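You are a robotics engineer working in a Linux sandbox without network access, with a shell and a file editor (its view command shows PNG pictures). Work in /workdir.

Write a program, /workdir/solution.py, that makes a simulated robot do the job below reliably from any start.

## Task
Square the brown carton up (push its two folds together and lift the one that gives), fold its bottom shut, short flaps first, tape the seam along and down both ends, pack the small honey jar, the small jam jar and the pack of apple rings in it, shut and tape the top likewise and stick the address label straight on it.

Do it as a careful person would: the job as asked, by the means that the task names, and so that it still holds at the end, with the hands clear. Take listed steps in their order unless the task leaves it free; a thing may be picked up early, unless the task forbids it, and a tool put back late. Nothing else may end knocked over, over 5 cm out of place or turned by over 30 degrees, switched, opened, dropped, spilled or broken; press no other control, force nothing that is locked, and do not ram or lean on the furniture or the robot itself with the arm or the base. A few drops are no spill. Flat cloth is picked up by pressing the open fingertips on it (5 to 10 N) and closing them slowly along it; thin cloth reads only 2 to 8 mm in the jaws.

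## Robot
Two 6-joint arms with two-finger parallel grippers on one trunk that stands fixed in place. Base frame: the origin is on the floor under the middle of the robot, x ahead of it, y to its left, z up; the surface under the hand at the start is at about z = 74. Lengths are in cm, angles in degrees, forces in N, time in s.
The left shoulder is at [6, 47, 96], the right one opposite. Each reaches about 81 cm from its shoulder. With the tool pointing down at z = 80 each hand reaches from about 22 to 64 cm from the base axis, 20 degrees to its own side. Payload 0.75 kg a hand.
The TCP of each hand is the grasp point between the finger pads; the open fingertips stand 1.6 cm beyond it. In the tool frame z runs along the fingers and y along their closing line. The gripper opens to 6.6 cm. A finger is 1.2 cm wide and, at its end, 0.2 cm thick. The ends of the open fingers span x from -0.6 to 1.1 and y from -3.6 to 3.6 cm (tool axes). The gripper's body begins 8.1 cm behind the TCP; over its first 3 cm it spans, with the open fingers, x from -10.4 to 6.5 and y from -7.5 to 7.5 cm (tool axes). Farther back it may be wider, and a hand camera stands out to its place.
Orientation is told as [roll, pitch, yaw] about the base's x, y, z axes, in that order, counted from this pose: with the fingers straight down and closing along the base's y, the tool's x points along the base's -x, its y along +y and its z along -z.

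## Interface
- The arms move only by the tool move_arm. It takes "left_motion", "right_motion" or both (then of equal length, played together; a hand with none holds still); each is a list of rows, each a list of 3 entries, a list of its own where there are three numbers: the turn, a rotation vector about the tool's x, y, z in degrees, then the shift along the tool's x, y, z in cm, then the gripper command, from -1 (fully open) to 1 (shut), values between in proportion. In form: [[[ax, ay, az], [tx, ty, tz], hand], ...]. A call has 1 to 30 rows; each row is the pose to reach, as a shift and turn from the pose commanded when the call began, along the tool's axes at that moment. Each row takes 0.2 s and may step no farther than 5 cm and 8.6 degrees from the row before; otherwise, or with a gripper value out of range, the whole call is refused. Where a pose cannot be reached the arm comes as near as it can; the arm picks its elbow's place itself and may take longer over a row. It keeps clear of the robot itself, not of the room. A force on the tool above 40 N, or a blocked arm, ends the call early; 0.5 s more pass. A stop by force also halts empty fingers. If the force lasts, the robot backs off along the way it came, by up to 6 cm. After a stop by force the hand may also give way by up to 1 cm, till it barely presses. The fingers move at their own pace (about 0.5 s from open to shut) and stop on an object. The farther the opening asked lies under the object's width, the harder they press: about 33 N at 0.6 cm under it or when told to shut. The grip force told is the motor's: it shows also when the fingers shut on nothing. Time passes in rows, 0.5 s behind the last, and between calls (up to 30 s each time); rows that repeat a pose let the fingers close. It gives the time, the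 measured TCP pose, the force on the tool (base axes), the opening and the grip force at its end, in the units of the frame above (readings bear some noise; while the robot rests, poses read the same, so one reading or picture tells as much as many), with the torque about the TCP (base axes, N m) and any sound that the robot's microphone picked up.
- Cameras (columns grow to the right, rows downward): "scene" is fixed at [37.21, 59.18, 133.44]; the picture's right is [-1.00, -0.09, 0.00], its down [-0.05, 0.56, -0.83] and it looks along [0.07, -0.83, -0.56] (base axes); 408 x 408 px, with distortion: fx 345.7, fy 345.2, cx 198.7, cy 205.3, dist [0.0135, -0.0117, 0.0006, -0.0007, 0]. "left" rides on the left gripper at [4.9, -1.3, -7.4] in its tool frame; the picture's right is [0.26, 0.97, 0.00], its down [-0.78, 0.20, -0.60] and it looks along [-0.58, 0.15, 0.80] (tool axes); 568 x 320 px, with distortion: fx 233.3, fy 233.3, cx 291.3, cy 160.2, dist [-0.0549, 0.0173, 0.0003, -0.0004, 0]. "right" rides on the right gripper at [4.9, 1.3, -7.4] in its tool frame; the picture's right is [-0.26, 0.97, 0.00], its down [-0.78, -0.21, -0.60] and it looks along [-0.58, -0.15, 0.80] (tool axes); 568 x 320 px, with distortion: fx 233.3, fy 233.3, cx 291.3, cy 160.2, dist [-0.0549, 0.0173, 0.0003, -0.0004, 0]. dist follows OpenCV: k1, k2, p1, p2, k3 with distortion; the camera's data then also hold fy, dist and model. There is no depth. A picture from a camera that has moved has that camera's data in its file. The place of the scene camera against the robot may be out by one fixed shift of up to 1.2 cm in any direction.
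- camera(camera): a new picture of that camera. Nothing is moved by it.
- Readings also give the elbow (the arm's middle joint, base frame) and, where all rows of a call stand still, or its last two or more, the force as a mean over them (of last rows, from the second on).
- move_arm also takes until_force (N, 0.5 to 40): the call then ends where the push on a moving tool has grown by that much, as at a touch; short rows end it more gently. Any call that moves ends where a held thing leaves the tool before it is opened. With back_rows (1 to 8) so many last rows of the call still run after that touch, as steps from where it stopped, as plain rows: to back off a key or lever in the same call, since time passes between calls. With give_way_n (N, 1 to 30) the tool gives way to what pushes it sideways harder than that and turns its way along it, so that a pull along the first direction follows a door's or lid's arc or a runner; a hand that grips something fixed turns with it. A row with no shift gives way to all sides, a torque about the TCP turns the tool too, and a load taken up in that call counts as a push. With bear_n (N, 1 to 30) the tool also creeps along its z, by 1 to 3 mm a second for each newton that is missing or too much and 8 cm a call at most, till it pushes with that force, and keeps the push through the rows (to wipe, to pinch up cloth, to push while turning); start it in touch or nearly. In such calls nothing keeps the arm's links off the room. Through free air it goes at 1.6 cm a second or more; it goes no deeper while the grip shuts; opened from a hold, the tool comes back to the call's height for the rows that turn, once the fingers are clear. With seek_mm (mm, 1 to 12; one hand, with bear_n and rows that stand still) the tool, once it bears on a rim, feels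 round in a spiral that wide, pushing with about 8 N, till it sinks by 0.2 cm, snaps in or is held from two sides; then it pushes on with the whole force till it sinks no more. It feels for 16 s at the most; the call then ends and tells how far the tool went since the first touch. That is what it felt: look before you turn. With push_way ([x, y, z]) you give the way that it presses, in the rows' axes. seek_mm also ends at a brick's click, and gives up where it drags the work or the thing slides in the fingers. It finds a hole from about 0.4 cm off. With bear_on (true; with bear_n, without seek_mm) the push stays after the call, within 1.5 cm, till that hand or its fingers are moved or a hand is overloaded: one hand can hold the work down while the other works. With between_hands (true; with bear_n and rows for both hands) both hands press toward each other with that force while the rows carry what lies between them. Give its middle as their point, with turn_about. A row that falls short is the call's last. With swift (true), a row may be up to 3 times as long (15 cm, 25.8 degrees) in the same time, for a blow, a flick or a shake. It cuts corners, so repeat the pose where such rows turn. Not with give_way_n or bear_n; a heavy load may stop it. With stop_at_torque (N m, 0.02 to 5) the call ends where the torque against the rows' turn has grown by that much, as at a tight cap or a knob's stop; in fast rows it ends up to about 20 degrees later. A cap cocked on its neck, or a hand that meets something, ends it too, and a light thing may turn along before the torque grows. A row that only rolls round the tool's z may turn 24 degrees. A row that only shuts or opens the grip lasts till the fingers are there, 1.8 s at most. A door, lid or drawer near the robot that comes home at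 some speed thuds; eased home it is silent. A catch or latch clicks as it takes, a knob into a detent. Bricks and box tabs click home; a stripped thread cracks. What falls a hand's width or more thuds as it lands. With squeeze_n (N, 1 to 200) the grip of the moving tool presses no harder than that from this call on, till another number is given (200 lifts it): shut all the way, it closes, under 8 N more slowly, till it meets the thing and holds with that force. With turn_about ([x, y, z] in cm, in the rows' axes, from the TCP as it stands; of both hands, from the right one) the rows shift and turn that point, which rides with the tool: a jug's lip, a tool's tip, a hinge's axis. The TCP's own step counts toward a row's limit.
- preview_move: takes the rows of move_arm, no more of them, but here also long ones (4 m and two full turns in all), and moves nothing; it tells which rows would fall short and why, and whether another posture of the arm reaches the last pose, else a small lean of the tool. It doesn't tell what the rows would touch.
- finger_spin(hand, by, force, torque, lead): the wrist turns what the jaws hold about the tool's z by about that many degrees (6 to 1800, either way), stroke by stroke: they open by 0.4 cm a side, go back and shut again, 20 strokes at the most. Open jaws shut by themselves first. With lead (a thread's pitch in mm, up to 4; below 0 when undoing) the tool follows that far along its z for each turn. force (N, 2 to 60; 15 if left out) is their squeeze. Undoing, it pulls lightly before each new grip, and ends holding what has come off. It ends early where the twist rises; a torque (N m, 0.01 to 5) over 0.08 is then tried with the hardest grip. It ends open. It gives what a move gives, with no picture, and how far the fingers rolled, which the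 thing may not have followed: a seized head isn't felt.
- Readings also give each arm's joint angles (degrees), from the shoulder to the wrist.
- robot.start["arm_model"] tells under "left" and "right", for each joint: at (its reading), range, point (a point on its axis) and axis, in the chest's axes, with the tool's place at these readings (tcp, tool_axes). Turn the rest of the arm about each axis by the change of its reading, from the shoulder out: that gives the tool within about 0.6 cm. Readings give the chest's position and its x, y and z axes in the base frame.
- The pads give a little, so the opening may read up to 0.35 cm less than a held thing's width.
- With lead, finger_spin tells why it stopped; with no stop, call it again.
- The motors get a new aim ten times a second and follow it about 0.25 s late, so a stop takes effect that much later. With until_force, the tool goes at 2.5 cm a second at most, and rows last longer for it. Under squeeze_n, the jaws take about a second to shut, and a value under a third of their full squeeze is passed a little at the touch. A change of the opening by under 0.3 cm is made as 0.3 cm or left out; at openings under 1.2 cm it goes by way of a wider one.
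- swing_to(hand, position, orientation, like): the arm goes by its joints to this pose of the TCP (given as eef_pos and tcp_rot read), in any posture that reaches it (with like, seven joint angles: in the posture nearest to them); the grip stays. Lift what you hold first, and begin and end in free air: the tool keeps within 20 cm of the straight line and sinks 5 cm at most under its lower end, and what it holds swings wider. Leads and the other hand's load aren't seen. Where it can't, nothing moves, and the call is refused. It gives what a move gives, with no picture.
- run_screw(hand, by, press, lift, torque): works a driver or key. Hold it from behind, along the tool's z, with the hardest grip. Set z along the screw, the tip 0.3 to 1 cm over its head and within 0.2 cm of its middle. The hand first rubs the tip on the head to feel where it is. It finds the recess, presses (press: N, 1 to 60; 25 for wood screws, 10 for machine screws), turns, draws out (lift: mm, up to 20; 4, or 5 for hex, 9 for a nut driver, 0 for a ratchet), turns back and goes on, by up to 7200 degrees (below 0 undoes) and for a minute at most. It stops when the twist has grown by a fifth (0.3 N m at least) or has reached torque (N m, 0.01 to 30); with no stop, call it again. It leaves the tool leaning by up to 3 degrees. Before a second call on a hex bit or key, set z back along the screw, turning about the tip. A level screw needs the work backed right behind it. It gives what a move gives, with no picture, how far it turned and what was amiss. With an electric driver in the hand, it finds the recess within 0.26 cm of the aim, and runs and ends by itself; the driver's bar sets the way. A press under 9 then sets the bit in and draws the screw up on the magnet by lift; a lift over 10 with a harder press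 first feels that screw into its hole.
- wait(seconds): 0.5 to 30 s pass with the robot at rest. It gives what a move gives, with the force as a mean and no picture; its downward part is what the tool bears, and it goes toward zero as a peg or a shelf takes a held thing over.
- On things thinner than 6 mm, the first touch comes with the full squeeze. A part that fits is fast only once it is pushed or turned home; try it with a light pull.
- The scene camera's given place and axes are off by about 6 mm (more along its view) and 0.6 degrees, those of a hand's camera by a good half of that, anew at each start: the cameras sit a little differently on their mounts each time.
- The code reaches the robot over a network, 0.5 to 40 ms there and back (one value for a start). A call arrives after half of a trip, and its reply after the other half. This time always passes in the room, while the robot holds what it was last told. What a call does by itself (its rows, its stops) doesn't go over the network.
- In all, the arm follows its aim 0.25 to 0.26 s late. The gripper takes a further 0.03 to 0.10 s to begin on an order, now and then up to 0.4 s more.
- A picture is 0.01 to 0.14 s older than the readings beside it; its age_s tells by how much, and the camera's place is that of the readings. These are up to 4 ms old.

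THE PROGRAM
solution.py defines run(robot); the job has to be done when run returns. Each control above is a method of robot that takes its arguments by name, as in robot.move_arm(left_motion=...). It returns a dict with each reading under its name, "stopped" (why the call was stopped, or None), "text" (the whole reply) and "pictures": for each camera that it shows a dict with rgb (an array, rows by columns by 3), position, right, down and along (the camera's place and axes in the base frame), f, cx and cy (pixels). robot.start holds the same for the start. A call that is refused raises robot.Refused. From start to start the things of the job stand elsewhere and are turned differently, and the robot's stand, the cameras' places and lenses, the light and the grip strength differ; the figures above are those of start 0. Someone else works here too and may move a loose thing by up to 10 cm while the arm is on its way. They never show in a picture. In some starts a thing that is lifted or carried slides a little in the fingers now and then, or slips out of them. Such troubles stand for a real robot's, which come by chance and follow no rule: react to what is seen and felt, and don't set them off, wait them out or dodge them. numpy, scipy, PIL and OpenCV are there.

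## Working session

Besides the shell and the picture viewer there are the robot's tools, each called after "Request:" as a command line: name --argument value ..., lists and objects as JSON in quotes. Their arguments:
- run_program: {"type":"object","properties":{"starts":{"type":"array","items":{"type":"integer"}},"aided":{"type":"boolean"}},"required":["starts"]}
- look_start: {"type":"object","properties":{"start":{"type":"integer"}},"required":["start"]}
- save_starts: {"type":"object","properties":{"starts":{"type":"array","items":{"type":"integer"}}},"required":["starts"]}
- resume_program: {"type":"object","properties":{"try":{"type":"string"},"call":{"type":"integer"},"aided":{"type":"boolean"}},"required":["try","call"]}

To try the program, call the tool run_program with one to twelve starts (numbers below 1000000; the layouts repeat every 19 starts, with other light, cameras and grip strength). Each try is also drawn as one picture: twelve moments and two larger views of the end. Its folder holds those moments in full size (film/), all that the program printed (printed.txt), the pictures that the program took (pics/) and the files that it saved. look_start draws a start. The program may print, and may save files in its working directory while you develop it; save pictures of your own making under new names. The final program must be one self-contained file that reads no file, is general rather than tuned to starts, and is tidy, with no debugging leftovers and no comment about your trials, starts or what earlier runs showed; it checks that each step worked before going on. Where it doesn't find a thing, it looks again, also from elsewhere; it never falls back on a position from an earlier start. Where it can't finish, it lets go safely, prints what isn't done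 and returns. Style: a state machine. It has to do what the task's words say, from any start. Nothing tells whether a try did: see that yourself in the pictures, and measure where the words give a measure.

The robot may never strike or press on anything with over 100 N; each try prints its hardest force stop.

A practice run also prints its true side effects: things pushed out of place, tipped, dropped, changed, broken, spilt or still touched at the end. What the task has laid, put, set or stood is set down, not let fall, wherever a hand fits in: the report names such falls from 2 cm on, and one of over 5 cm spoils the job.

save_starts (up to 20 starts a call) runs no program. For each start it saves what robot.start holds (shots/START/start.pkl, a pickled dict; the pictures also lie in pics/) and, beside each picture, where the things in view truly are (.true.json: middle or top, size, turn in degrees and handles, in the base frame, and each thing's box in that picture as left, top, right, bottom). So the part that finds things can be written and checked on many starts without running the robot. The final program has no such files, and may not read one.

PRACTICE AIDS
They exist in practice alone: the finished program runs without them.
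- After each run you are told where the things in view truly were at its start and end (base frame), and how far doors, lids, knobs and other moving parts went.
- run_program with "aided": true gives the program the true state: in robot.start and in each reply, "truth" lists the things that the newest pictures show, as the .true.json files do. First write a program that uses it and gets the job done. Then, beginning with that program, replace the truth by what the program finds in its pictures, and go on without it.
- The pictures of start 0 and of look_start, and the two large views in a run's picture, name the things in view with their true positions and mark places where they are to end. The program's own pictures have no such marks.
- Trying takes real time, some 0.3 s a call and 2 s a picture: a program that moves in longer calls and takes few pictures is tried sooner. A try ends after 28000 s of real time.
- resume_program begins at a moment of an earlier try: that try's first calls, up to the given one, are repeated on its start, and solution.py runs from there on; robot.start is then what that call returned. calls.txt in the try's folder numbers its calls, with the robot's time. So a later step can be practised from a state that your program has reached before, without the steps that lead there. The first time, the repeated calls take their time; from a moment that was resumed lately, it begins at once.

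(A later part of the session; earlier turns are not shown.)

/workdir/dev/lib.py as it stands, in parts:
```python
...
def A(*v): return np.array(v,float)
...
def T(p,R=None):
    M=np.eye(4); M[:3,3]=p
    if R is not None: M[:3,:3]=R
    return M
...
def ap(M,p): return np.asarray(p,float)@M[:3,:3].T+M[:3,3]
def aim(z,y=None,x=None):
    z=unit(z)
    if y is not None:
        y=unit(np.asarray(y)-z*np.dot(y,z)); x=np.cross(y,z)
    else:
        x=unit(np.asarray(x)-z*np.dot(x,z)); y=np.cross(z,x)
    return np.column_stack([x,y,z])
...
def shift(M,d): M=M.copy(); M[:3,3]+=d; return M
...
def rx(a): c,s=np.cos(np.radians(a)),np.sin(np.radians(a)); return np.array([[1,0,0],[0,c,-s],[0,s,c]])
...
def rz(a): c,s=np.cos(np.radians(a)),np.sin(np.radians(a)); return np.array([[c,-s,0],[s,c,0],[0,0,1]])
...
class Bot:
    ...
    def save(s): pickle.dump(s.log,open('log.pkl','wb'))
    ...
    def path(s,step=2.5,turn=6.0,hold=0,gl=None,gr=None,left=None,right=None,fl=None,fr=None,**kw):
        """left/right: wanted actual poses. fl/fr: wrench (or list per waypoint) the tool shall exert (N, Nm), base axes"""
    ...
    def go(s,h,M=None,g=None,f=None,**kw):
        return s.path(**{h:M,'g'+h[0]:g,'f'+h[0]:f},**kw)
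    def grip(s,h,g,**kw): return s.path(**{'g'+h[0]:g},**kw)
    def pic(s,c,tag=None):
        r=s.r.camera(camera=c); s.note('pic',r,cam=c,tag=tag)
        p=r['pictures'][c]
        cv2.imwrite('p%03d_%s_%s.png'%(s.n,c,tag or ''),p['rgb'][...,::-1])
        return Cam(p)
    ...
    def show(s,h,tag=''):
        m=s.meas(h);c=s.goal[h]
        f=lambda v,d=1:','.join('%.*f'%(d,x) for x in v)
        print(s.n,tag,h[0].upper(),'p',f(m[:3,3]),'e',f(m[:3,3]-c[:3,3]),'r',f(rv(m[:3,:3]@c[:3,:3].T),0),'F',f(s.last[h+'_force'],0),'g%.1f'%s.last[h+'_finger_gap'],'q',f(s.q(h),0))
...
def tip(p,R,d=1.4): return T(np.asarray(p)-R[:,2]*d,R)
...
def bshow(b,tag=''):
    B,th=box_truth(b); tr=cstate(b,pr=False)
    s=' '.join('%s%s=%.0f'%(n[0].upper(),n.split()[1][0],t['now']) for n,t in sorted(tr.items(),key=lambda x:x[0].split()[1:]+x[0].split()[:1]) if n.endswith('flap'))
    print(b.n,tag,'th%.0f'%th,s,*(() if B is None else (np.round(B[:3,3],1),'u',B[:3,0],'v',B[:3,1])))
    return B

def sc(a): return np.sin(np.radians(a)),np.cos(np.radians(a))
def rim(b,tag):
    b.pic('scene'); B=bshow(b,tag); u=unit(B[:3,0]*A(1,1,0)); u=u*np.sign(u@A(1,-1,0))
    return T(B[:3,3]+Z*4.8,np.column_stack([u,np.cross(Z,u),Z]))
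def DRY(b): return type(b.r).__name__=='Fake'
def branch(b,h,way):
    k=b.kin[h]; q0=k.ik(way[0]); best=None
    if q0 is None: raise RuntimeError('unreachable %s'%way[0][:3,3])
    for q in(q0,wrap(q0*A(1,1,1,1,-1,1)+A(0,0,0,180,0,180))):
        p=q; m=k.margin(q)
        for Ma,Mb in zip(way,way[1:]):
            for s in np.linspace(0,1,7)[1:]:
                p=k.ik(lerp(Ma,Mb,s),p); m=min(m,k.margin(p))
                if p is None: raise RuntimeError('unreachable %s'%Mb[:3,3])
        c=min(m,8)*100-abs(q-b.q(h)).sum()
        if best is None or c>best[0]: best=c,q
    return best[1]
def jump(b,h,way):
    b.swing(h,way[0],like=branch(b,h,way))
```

Request:
resume_program --try "046_start18" --call 137 --aided true

```text
start 18: the program ran to its end; ended at 306 s after 8 calls; force stops 0; side effects: none; picture: runs/047_start18/film.png
truly, at the start (base frame, cm): brown carton middle [45.4, -8.2, 74.2], turned -89.0 degrees; small honey jar middle [47.6, 20.8, 78.2], turned -74.0 degrees; brown carton inside top [41.2, -8.2, 81.3], turned -89.0 degrees; small jam jar middle [40.6, 18.8, 78.2], turned -74.0 degrees; pack of apple rings middle [33.5, 16.8, 78.3], turned -74.0 degrees; address label middle [57.8, 16.5, 81.5], turned -90.0 degrees; brown carton left bottom flap middle [37.3, -5.2, 74.8], turned to 0.0 degrees (shut 90.0, open 0.0); brown carton front bottom flap middle [37.0, -8.3, 74.2], turned to 0.0 degrees (shut 90.0, open 0.0); brown carton back bottom flap middle [37.1, -22.2, 75.1], turned to 0.0 degrees (shut 90.0, open 0.0); brown carton left wall middle [45.3, -5.2, 74.8], turned to 2.0 degrees (shut 90.0, open 0.0); brown carton right bottom flap middle [37.5, -25.3, 74.4], turned to -0.0 degrees (shut 90.0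, open 0.0); brown carton back wall middle [45.5, -22.2, 75.1], turned to 178.0 degrees (shut 90.0, open 0.0); farm goods board middle [40.6, 18.8, 74.4], turned -74.0 degrees; brown carton right wall middle [45.5, -25.2, 74.4], turned to 2.0 degrees (shut 90.0, open 0.0); brown carton left top flap middle [53.3, -5.1, 74.8], turned to 0.0 degrees (shut 90.0, open 0.0); brown carton front top flap middle [53.8, -8.1, 74.2], turned to 0.0 degrees (shut 90.0, open 0.0)
truly, at the end (base frame, cm): brown carton middle [34.5, -21.0, 85.9], turned -51.0 degrees; small honey jar middle [47.6, 20.8, 78.2], turned -74.0 degrees; brown carton inside top [40.1, -16.4, 90.1], turned -51.0 degrees; small jam jar middle [40.6, 18.8, 78.2], turned -74.0 degrees; pack of apple rings middle [33.5, 16.8, 78.3], turned -74.0 degrees; address label middle [57.8, 16.5, 81.5], turned -90.0 degrees; red tape gun middle [46.5, -43.1, 76.9], turned -14.0 degrees; brown carton right wall middle [46.5, -24.3, 85.9], turned to 90.0 degrees (shut 90.0, open 0.0); brown carton left bottom flap middle [35.9, -11.3, 90.3], turned to 90.0 degrees (shut 90.0, open 0.0); brown carton back bottom flap middle [42.9, -14.1, 90.7], turned to 90.3 degrees (shut 90.0, open 0.0); brown carton right bottom flap middle [44.2, -21.6, 90.3], turned to 90.0 degrees (shut 90.0, open 0.0); brown carton right top flap middle [46.5, -24.3, 77.9], turned to 0.0 degrees (shut 90.0, open 0.0); brown carton back wall middle [45.6, -11.9, 85.9], turned to 90.0 degrees (shut 90.0, open 0.0); brown carton left wall middle [33.7, -8.5, 85.9], turned to 90.0 degrees (shut 90.0, open 0.0); brown carton front bottom flap middle [37.3, -18.7, 90.7], turned to 90.3 degrees (shut 90.0, open 0.0); brown carton front top flap middle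 [34.5, -20.9, 77.5], turned to 0.8 degrees (shut 90.0, open 0.0)
truly, parts that move: brown carton left bottom flap turns from 90 (shut) to 0 (open) degrees: 0 at the start, 0 to 90 on the way, 90 at the end; brown carton front bottom flap turns from 90 (shut) to 0 (open) degrees: 0 at the start, 0 to 90.3 on the way, 90.3 at the end; brown carton back bottom flap turns from 90 (shut) to 0 (open) degrees: 0 at the start, 0 to 90.3 on the way, 90.3 at the end; brown carton left wall turns from 90 (shut) to 0 (open) degrees: 2 at the start, 2 to 90 on the way, 90 at the end; brown carton right bottom flap turns from 90 (shut) to 0 (open) degrees: -0 at the start, -0 to 90 on the way, 90 at the end; brown carton back wall turns from 90 (shut) to 0 (open) degrees: 178 at the start, 90 to 178 on the way, 90 at the end; brown carton right wall turns from 90 (shut) to 0 (open) degrees: 2 at the start, 2 to 90 on the way, 90 at the end; brown carton left top flap turns from 90 (shut) to 0 (open) degrees: 0 at the start, 0 to 0 on the way, 0 at the end
left hand would fall short: row 1, 2, 3, 4, 5, 6, 7, 8, 9, 10, 11, 12, 13, 14, 15, 16, 17, 18, 19, 20, 21, 22, 23, 24, 25, 26, 27, 28 (row 1: the arm can't take that pose from this posture; short by 17.1 cm and 64.0 degrees; no clear posture reaches the last pose from here)
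-5 82 [-0. -0. -1.] tcp x left hand would fall short: row 1, 2, 3, 4, 5, 6, 7, 8, 9, 10, 11, 12, 13, 14, 15, 16, 17, 18, 19, 20, 21, 22, 23, 24, 25, 26, 27, 28 (row 1: the arm 
-5 88 [-0. -0. -1.] tcp x left hand would fall short: row 1, 2, 3, 4, 5, 6, 7, 8, 9, 10, 11, 12, 13, 14, 15, 16, 17, 18, 19, 20, 21, 22, 23, 24, 25, 26, 27, 28 (row 1: the arm 
-5 94 [-0. -0. -1.] tcp x left hand would fall short: row 1, 2 (row 1: the arm can't take that pose from this posture; short by 9.2 cm and 61.0 degrees; another posture of the 
-5 100 [-0. -0. -1.] tcp x every row is in reach
-5 108 [-0. -0. -1.] tcp x every row is in reach
10 88 [-0. -0. -1.] tcp x left hand would fall short: row 1, 2, 3, 4, 5, 6, 7, 8, 9, 10, 11, 12, 13, 14, 15, 16, 17, 18, 19, 20, 21, 22, 23, 24, 25, 26, 27, 28 (row 1: the arm 
-5 88 [0. 1. 0.] tcp x 27
-5 100 [0. 1. 0.] tcp x every row is in reach
```

```bash
cd /workdir; sed -i 's/c=min(m,8)\*100-abs/c=min(m,5)*100+min(m,30)*10-abs/' dev/lib.py
cat > solution.py <<'E'
import sys; sys.path.insert(0,'/workdir/dev')
from lib import *
def run(robot):
    b=Bot(robot,('046',137))
    try: main(b)
    finally: b.save()
def main(b):
    F=rim(b,'flip')
    if DRY(b): F=T([40,-16.5,90.7],rz(-50))
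    u=F[:3,0]
    end=lambda sg,d=0: tip(A(sg*(10.35+d),-3,-3.5),rx(0 if sg>0 else -30)@aim(-X*sg*sc(45 if sg>0 else 30)[1]+Y*sc(45 if sg>0 else 30)[0],x=Y),1.6)
    def B(a,lift): return F@T([0,-a/45,-8.55+7.35*sc(a)[0]+8.55*sc(a)[1]+lift-8.2])@T(A(0,0,0),rx(-a))@T([0,0,8.2])
    for h,sg in(('right',1),('left',-1)): jump(b,h,[F@shift(end(sg,3.5),Z*11),F@end(sg),B(45,2)@end(sg),B(90,0)@end(sg),B(90,12)@end(sg,3)])
    b.path(left=F@end(-1,2.5),right=F@end(1,2.5),gl=-.4,gr=-.4)
    L,R=end(-1,.3),end(1,.45)
    b.path(left=F@L,right=F@R,step=.6); b.show('left'); b.show('right')
    b.path(fl=u*10,fr=-u*10,hold=1); b.show('left'); b.show('right'); rim(b,'squeeze')
    for an in ((0,15,30,45),(60,75,90)):
        b.path(left=[B(a,1.5)@L for a in an],right=[B(a,1.5)@R for a in an],step=1,turn=4); b.pic('scene','turn'); bshow(b); b.show('left'); b.show('right')
    b.path(left=B(90,0)@L,right=B(90,0)@R,step=.4); b.path(fl=0,fr=0); b.path(left=shift(b.goal['left'],-u*3),right=shift(b.goal['right'],u*3),step=1)
    b.path(left=[shift(b.goal['left'],Z*15),shift(b.goal['left'],Z*18+Y*15)],right=shift(b.goal['right'],Z*12)); b.pic('scene','lying'); Bx=bshow(b)
    if DRY(b): Bx=B(90,0)@T([0,0,-4.8],np.column_stack([X,-Z,Y]))
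    v=Bx[:3,1]; u=np.cross(-v,Z); c=Bx[:3,3]; C=T(c,np.column_stack([u,-v,Z]))
    H=tip(A(2,-7.3,7.175),rz(30)@aim(Y,x=X),1.6)
    def S(a,p,yaw): return T([p[0],p[1],74+7.4*sc(a)[1]+5.2*sc(a)[0]+p[2]],rz(yaw)@C[:3,:3]@rx(-a))
    dy=-45-np.degrees(np.arctan2(u[1],u[0])); goal=A(39,-17,0)
    way=[S(90*s,np.r_[(c+(goal-c)*s)[:2],2],dy*s)@H for s in np.linspace(0,1,7)]
    pre=C@H@T([0,0,-8]); jump(b,'right',[shift(pre,Z*8),pre,C@H]+way); b.go('right',pre,g=-.7); b.go('right',C@H,step=1.5); b.grip('right',1,hold=4); b.show('right')
    b.go('right',way[:4],step=1.5,turn=4); b.pic('scene','up'); bshow(b); b.go('right',way[4:],step=1.5,turn=4); b.pic('scene'); bshow(b)
    b.go('right',S(90,goal,dy)@H,step=.5); b.grip('right',-.3,hold=2); b.go('right',b.goal['right']@T([0,0,-10])); b.pic('scene','upright'); bshow(b)
E
V=1 python3 dev/dry.py 046 137 | grep -v '!!' | grep -v ' th9' | tail -14 | cut -c1-150
```

```text
DRY FAIL [21] RuntimeError('unreachable right [ 51.67 -26.2   95.43] [  10.33   46.24   49.29 -140.21 -106.27   64.28]')
142  L p 29.6,-9.6,86.7 e 0.1,0.0,-0.9 r 1,0,0 F 5,-6,0 g0.0 q -83,49,81,-82,-57,116
142  R p 44.5,-28.2,87.7 e 0.0,0.1,0.5 r -0,-1,-0 F 0,0,-4 g4.3 q -2,41,114,-87,-88,-66
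143  L p 29.9,-9.8,89.1 e 0.5,-0.2,1.5 r -1,-1,-0 F 5,-6,0 g0.0 q -83,47,82,-81,-58,115
143  R p 43.3,-27.4,86.4 e -1.2,0.9,-0.8 r 0,1,3 F 0,0,-4 g4.3 q -1,43,114,-89,-89,-65
146  L p 32.9,-7.2,94.2 e 0.6,0.1,1.3 r -1,-1,0 F 5,-6,0 g0.0 q -72,28,95,-87,-27,88
146  R p 46.1,-24.8,92.3 e -1.1,1.2,-0.6 r 0,2,3 F 0,0,-4 g4.3 q 7,27,100,-115,-74,4
148  L p 35.2,-5.2,86.2 e 0.6,0.1,-0.3 r -0,0,1 F 5,-6,0 g0.0 q -59,35,104,16,-24,-46
148  R p 48.6,-22.4,86.3 e -1.1,1.5,-0.6 r 0,2,2 F 0,0,-4 g4.3 q 15,49,63,-140,-93,57
```

```bash
cd /workdir; sed -i 's/\[0\],x=Y),1.6)/[0],x=-Y*sg),1.6)/' solution.py; V=1 python3 dev/dry.py 046 137 | grep -v '!!' | grep -v ' th9' | tail -5 | cut -c1-150;  python3 dev/dry.py 046 137
```

```text
146  R p 46.1,-24.8,92.3 e -1.1,1.2,-0.6 r 0,2,3 F 0,0,-4 g4.3 q 7,27,100,65,74,4
148  L p 35.2,-5.2,86.2 e 0.6,0.1,-0.3 r -0,0,1 F 5,-6,0 g0.0 q -59,35,104,16,-24,-46
148  R p 48.6,-22.4,86.3 e -1.1,1.5,-0.6 r 0,2,2 F 0,0,-4 g4.3 q 15,49,63,40,93,57
157  R p 36.1,-23.4,89.1 e -0.1,-0.1,0.6 r 0,-1,0 F 0,0,-4 g4.3 q 12,31,143,-59,-87,-85

dry ok, t=338
```

Request:
resume_program --try "046_start18" --call 137 --aided true

```text
start 18: the program crashed; ended at 330 s after 17 calls; force stops 1, the hardest at 42 N; side effects: none; picture: runs/048_start18/film.png
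truly, at the start (base frame, cm): brown carton middle [45.4, -8.2, 74.2], turned -89.0 degrees; small honey jar middle [47.6, 20.8, 78.2], turned -74.0 degrees; brown carton inside top [41.2, -8.2, 81.3], turned -89.0 degrees; small jam jar middle [40.6, 18.8, 78.2], turned -74.0 degrees; pack of apple rings middle [33.5, 16.8, 78.3], turned -74.0 degrees; address label middle [57.8, 16.5, 81.5], turned -90.0 degrees; brown carton left bottom flap middle [37.3, -5.2, 74.8], turned to 0.0 degrees (shut 90.0, open 0.0); brown carton front bottom flap middle [37.0, -8.3, 74.2], turned to 0.0 degrees (shut 90.0, open 0.0); brown carton back bottom flap middle [37.1, -22.2, 75.1], turned to 0.0 degrees (shut 90.0, open 0.0); brown carton left wall middle [45.3, -5.2, 74.8], turned to 2.0 degrees (shut 90.0, open 0.0); brown carton right bottom flap middle [37.5, -25.3, 74.4], turned to -0.0 degrees (shut 90.0, open 0.0); brown carton back wall middle [45.5, -22.2, 75.1], turned to 178.0 degrees (shut 90.0, open 0.0); farm goods board middle [40.6, 18.8, 74.4], turned -74.0 degrees; brown carton right wall middle [45.5, -25.2, 74.4], turned to 2.0 degrees (shut 90.0, open 0.0); brown carton left top flap middle [53.3, -5.1, 74.8], turned to 0.0 degrees (shut 90.0, open 0.0); brown carton front top flap middle [53.8, -8.1, 74.2], turned to 0.0 degrees (shut 90.0, open 0.0)
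truly, at the end (base frame, cm): brown carton middle [35.4, -17.8, 85.9], turned -53.0 degrees; small honey jar middle [47.6, 20.8, 78.2], turned -74.0 degrees; brown carton inside top [41.2, -13.5, 90.1], turned -53.0 degrees; small jam jar middle [40.6, 18.8, 78.2], turned -74.0 degrees; pack of apple rings middle [33.5, 16.8, 78.3], turned -74.0 degrees; address label middle [57.8, 16.5, 81.5], turned -90.0 degrees; brown carton right bottom flap middle [45.1, -18.8, 90.3], turned to 90.0 degrees (shut 90.0, open 0.0); brown carton right wall middle [47.3, -21.6, 85.9], turned to 90.0 degrees (shut 90.0, open 0.0); brown carton back bottom flap middle [44.1, -11.3, 90.7], turned to 90.3 degrees (shut 90.0, open 0.0); brown carton front bottom flap middle [38.3, -15.6, 90.7], turned to 90.3 degrees (shut 90.0, open 0.0); brown carton back wall middle [47.0, -9.2, 85.9], turned to 90.0 degrees (shut 90.0, open 0.0); brown carton right top flap middle [47.3, -21.6, 77.9], turned to -0.0 degrees (shut 90.0, open 0.0); brown carton left bottom flap middle [37.3, -8.1, 90.3], turned to 90.0 degrees (shut 90.0, open 0.0); brown carton back top flap middle [47.0, -9.1, 77.5], turned to -1.3 degrees (shut 90.0, open 0.0); brown carton front top flap middle [35.5, -17.7, 77.5], turned to 1.3 degrees (shut 90.0, open 0.0); red tape gun middle [46.5, -43.1, 76.9], turned -14.0 degrees
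truly, parts that move: brown carton left bottom flap turns from 90 (shut) to 0 (open) degrees: 0 at the start, 0 to 90 on the way, 90 at the end; brown carton front bottom flap turns from 90 (shut) to 0 (open) degrees: 0 at the start, 0 to 90.3 on the way, 90.3 at the end; brown carton back bottom flap turns from 90 (shut) to 0 (open) degrees: 0 at the start, 0 to 90.3 on the way, 90.3 at the end; brown carton left wall turns from 90 (shut) to 0 (open) degrees: 2 at the start, 2 to 2 on the way, 2 at the end; brown carton right bottom flap turns from 90 (shut) to 0 (open) degrees: -0 at the start, -0 to 90 on the way, 90 at the end; brown carton back wall turns from 90 (shut) to 0 (open) degrees: 178 at the start, 90 to 178 on the way, 90 at the end; brown carton right wall turns from 90 (shut) to 0 (open) degrees: 2 at the start, 2 to 90 on the way, 90 at the end; brown carton left top flap turns from 90 (shut) to 0 (open) degrees: 0 at the start, 0 to 0 on the way, 0 at the end
 the arm can: row 5 (row 5: the arm would meet the robot's body; short by 0.5 cm and 0.0 degrees)
142  L p 29.4,-9.8,88.3 e -0.2,-0.3,0.7 r -1,-1,-0 F -6,14,4 g4.6 q -83,47,83,-80,-57,114
142  R p 45.2,-28.8,87.3 e 0.8,-0.5,0.1 r -0,-1,-2 F 10,-3,-7 g4.6 q -2,41,115,95,88,-67
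143  L p 29.4,-9.8,88.3 e -0.3,-0.4,0.7 r -1,-1,-0 F -11,17,6 g4.5 q -83,47,83,-80,-57,114
143  R p 45.1,-28.8,87.4 e 0.7,-0.5,0.2 r 0,-1,-2 F 14,-11,2 g4.6 q -2,41,115,95,88,-67
144 squeeze th90 Bb=90 Fb=90 Lb=90 Rb=90 Bt=1 Ft=1 Rt=0 [ 40.5 -14.7  86. ] u [ 0.76 -0.65  0.01] v [ 0.01 -0.01 -1.  ]
146  th90 Bb=90 Fb=90 Rb=90 Bt=1 Ft=1 Rt=-0 [ 41.  -12.6  85.9] u [ 0.6 -0.8 -0. ] v [-0.  0. -1.]
146  L p 33.0,-7.4,94.0 e 0.6,-0.3,1.1 r -1,-1,0 F 3,-10,-4 g4.6 q -72,29,95,-84,-26,86
146  R p 46.2,-25.0,93.0 e -0.9,1.1,0.1 r 0,-0,2 F -9,-1,1 g4.6 q 6,25,101,66,72,3
148  th90 Bb=90 Fb=90 Rb=90 Bt=-0 Ft=2 Rt=-0 [ 41.2 -13.2  85.9] u [ 0.6 -0.8 -0. ] v [-0. -0. -1.]
148  L p 36.1,-6.5,93.2 e 1.2,-1.4,6.7 r -7,-5,-0 F -4,6,26 g4.4 q -58,30,102,19,-25,-46
148  R p 49.1,-22.8,87.1 e -0.5,1.2,0.2 r 0,-0,1 F -11,-4,0 g4.6 q 14,47,64,40,92,57
   !! 151 move stopped in row 2 (left hand): the force on the tool passed its limit at 42 N (the readings are from after the stop); the commanded pose is now the mea
153  th90 Bb=90 Fb=90 Lb=90 Bt=-1 Ft=1 Rt=-0 [ 41.2 -13.5  85.9] u [ 0.6 -0.8  0. ] v [ 0. -0. -1.]
Traceback (most recent call last):
  File "solution.py", line 5, in run
    try: main(b)
         ~~~~^^^
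  File "solution.py", line 28, in main
    pre=C@H@T([0,0,-8]); jump(b,'right',[shift(pre,Z*8),pre,C@H]+way); b.go('right',pre,g=-.7); b.go('right',C@H,step=1.5); b.grip('right',1,hold=4); b.show('right')
                         ~~~~^^^^^^^^^^^^^^^^^^^^^^^^^^^^^^^^^^^^^^^^
  File "/workdir/dev/lib.py", line 262, in jump
    b.swing(h,way[0],like=branch(b,h,way))
    ~~~~~~~^^^^^^^^^^^^^^^^^^^^^^^^^^^^^^^
  File "/workdir/dev/lib.py", line 117, in swing
    r=s.r.swing_to(hand=h,position=M[:3,3].tolist(),orientation=R2rpy(M[:3,:3]).tolist(),**k)
Refused: it found no way there; nothing moved
```

```bash
cd /workdir; ls runs/048_start18/film runs/048_start18/*.png | tr '\n' ' '; head -5 runs/048_start18/printed.txt | cut -c1-200; python3 - <<'E'
import cv2,glob,numpy as np
fs=sorted(glob.glob('/workdir/runs/048_start18/film/*'))
ims=[cv2.resize(cv2.imread(f)[130:370,190:440],None,fx=1.5,fy=1.5,interpolation=cv2.INTER_CUBIC) for f in fs[1:9]]
cv2.imwrite('/workdir/view/a.png',np.vstack([np.hstack(ims[:4]),np.hstack(ims[4:])]))
E
```

```text
runs/048_start18/film.png runs/048_start18/p138_scene_.png runs/048_start18/p144_scene_.png runs/048_start18/p146_scene_turn.png runs/048_start18/p148_scene_turn.png runs/048_start18/p153_scene_lying.png  runs/048_start18/film: 00_306s.png 01_306s.png 02_306s.png 03_306s.png 04_316s.png 05_316s.png 06_320s.png 07_320s.png 08_323s.png 09_330s.png 10_330s.png 11_330s.png 138 flip th90 Bb=90 Fb=90 Lb=90 Rb=90 Bt=1 Ft=1 Rt=0 [ 40.1 -16.4  85.9] u [ 0.63 -0.78 -0.  ] v [-0.  0. -1.]
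   !! 141 move left hand out of reach, approached as far as the arm can: row 5 (row 5: the arm would meet the robot's body; short by 0.5 cm and 0.0 degrees)
142  L p 29.4,-9.8,88.3 e -0.2,-0.3,0.7 r -1,-1,-0 F -6,14,4 g4.6 q -83,47,83,-80,-57,114
142  R p 45.2,-28.8,87.3 e 0.8,-0.5,0.1 r -0,-1,-2 F 10,-3,-7 g4.6 q -2,41,115,95,88,-67
143  L p 29.4,-9.8,88.3 e -0.3,-0.4,0.7 r -1,-1,-0 F -11,17,6 g4.5 q -83,47,83,-80,-57,114
```

View /workdir/view/a.png

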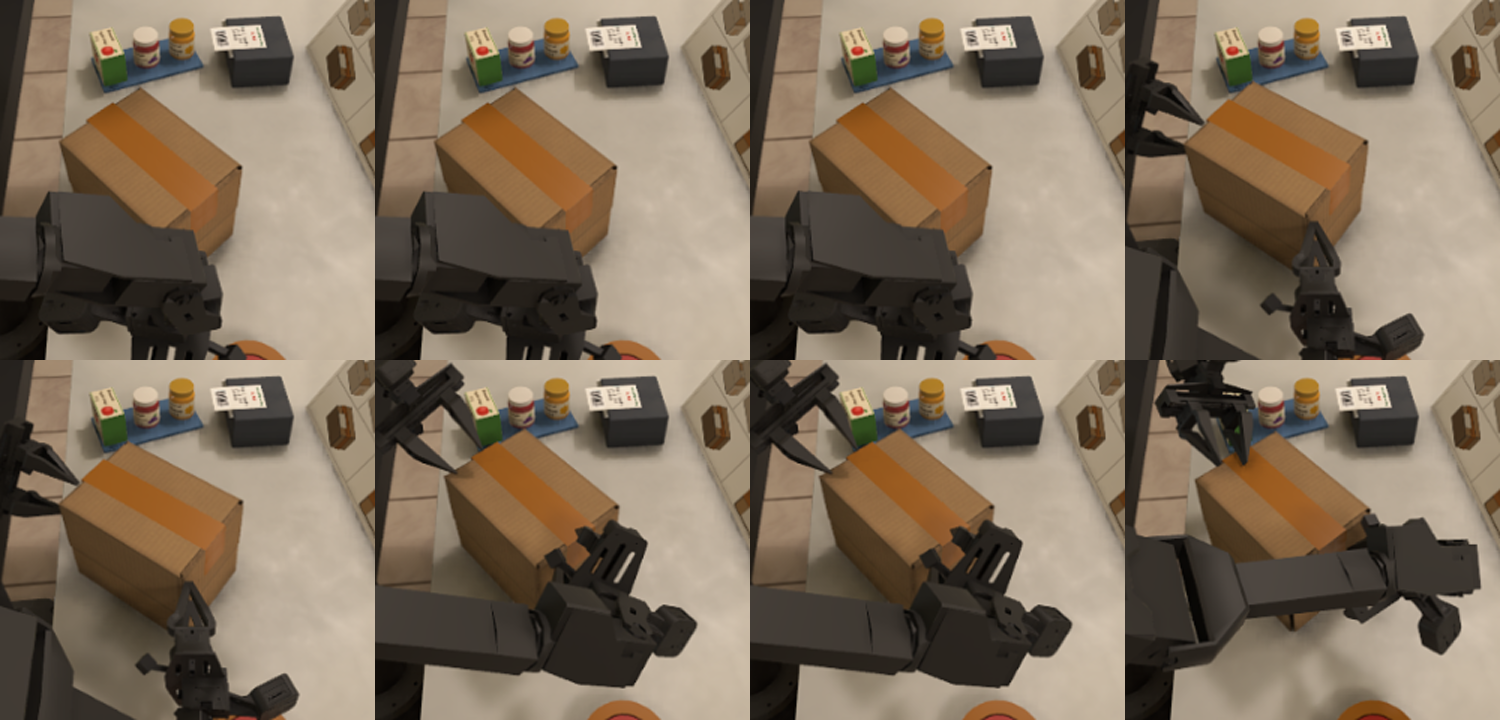

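```bash
cd /workdir; python3 - <<'E'
s=open('solution.py').read()
i=s.index("    end=lambda sg"); j=s.index("    if DRY(b): Bx=")
s=s[:i]+'''    RL=rx(70)@aim(X*sc(20)[1]-Z*sc(20)[0],x=-Z); RR=F[:3,:3]@aim(-X*sc(30)[1]-Z*sc(30)[0],x=-Z)
    def B(a,lift): return F@T([0,-a/45,-8.55+7.35*sc(a)[0]+8.55*sc(a)[1]+lift-8.2])@T(A(0,0,0),rx(-a))@T([0,0,8.2])
    L=lambda a,lift,d=0: B(a,lift)@tip(A(-10.6-d,-.7,-4),RL,1.6); R=lambda a,lift,d=0: tip(ap(B(a,lift),[10.7+d,-.7,-4]),RR,1.6)
    for h,P in(('right',R),('left',L)): jump(b,h,[P(0,13,3),P(0,0),P(45,2),P(90,0),P(90,12,3)]); rim(b,'swing')
    b.path(left=L(0,0,2),right=R(0,0,2),gl=-.4,gr=1); rim(b,'down')
    b.path(left=L(0,0),right=R(0,0),step=.6); b.show('left'); b.show('right')
    b.path(fl=u*10,fr=-u*10,hold=1); b.show('left'); b.show('right'); rim(b,'squeeze')
    for an in ((0,),(15,30,45),(60,75,90)):
        b.path(left=[L(a,1.5) for a in an],right=[R(a,1.5) for a in an],step=1,turn=4); b.pic('scene','turn'); bshow(b); b.show('left'); b.show('right')
    b.path(left=L(90,0),right=R(90,0),step=.4); b.path(fl=0,fr=0); b.path(left=L(90,0,2.5),right=R(90,0,2.5),step=1)
    b.path(left=[L(90,15,2.5),shift(L(90,20,2.5),Y*15)],right=R(90,15,2.5)); b.pic('scene','lying'); Bx=bshow(b)
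'''+s[j:]
open('solution.py','w').write(s)
E
V=1 python3 dev/dry.py 046 137 | grep -v '!!' | grep -v ' th9' | cut -c1-150
```

```text
dry ok, t=339
145  L p 31.4,-7.9,86.0 e 0.2,0.1,-0.9 r 1,0,0 F 5,-6,0 g0.0 q -79,48,92,-60,-59,106
145  R p 47.2,-26.0,88.1 e 0.0,0.2,0.6 r 0,-1,-0 F 0,0,-4 g4.3 q 8,47,70,49,99,-131
146  L p 31.6,-8.2,88.4 e 0.4,-0.2,1.5 r -1,-1,-0 F 5,-6,0 g0.0 q -79,46,92,-59,-59,105
146  R p 46.4,-25.2,86.9 e -0.8,1.0,-0.6 r 0,2,2 F 0,0,-4 g4.3 q 10,49,69,49,100,-130
149  L p 31.6,-8.1,89.6 e 0.3,-0.1,1.2 r -1,-0,-0 F 5,-6,0 g0.0 q -79,44,93,-61,-58,107
149  R p 46.8,-25.0,90.1 e -0.5,1.2,1.1 r 1,-0,1 F 0,0,-4 g4.3 q 10,46,69,50,102,-129
151  L p 33.8,-6.4,92.0 e 0.6,0.0,1.4 r -1,-1,0 F 5,-6,0 g0.0 q -72,32,101,-54,-37,64
151  R p 48.0,-23.3,90.5 e -0.9,1.5,-0.5 r 1,2,2 F 0,0,-4 g4.3 q 11,50,61,51,105,-123
153  L p 34.7,-5.5,83.7 e 0.6,0.2,-0.3 r -0,-0,1 F 5,-6,0 g0.0 q -64,41,105,-11,-38,-15
153  R p 48.5,-22.9,83.5 e -0.9,1.4,-0.8 r 0,1,2 F 0,0,-4 g4.3 q 12,58,59,50,100,-128
162  R p 36.1,-23.4,89.1 e -0.1,-0.1,0.6 r 0,-1,0 F 0,0,-4 g4.3 q 12,31,143,-59,-87,-85
```

```bash
cd /workdir; ls dev; ls
```

```text
__pycache__
crop.py
dry.py
exp_close.py
exp_flap.py
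exp_flip.py
exp_fold.py
exp_gun.py
exp_long.py
exp_square.py
exp_stand.py
exp_tape.py
gunlib.py
layouts.py
lib.py
montage.py
show.py
sysid.py
sysid2.py
dev
pics
runs
shots
solution.py
start0
view
```

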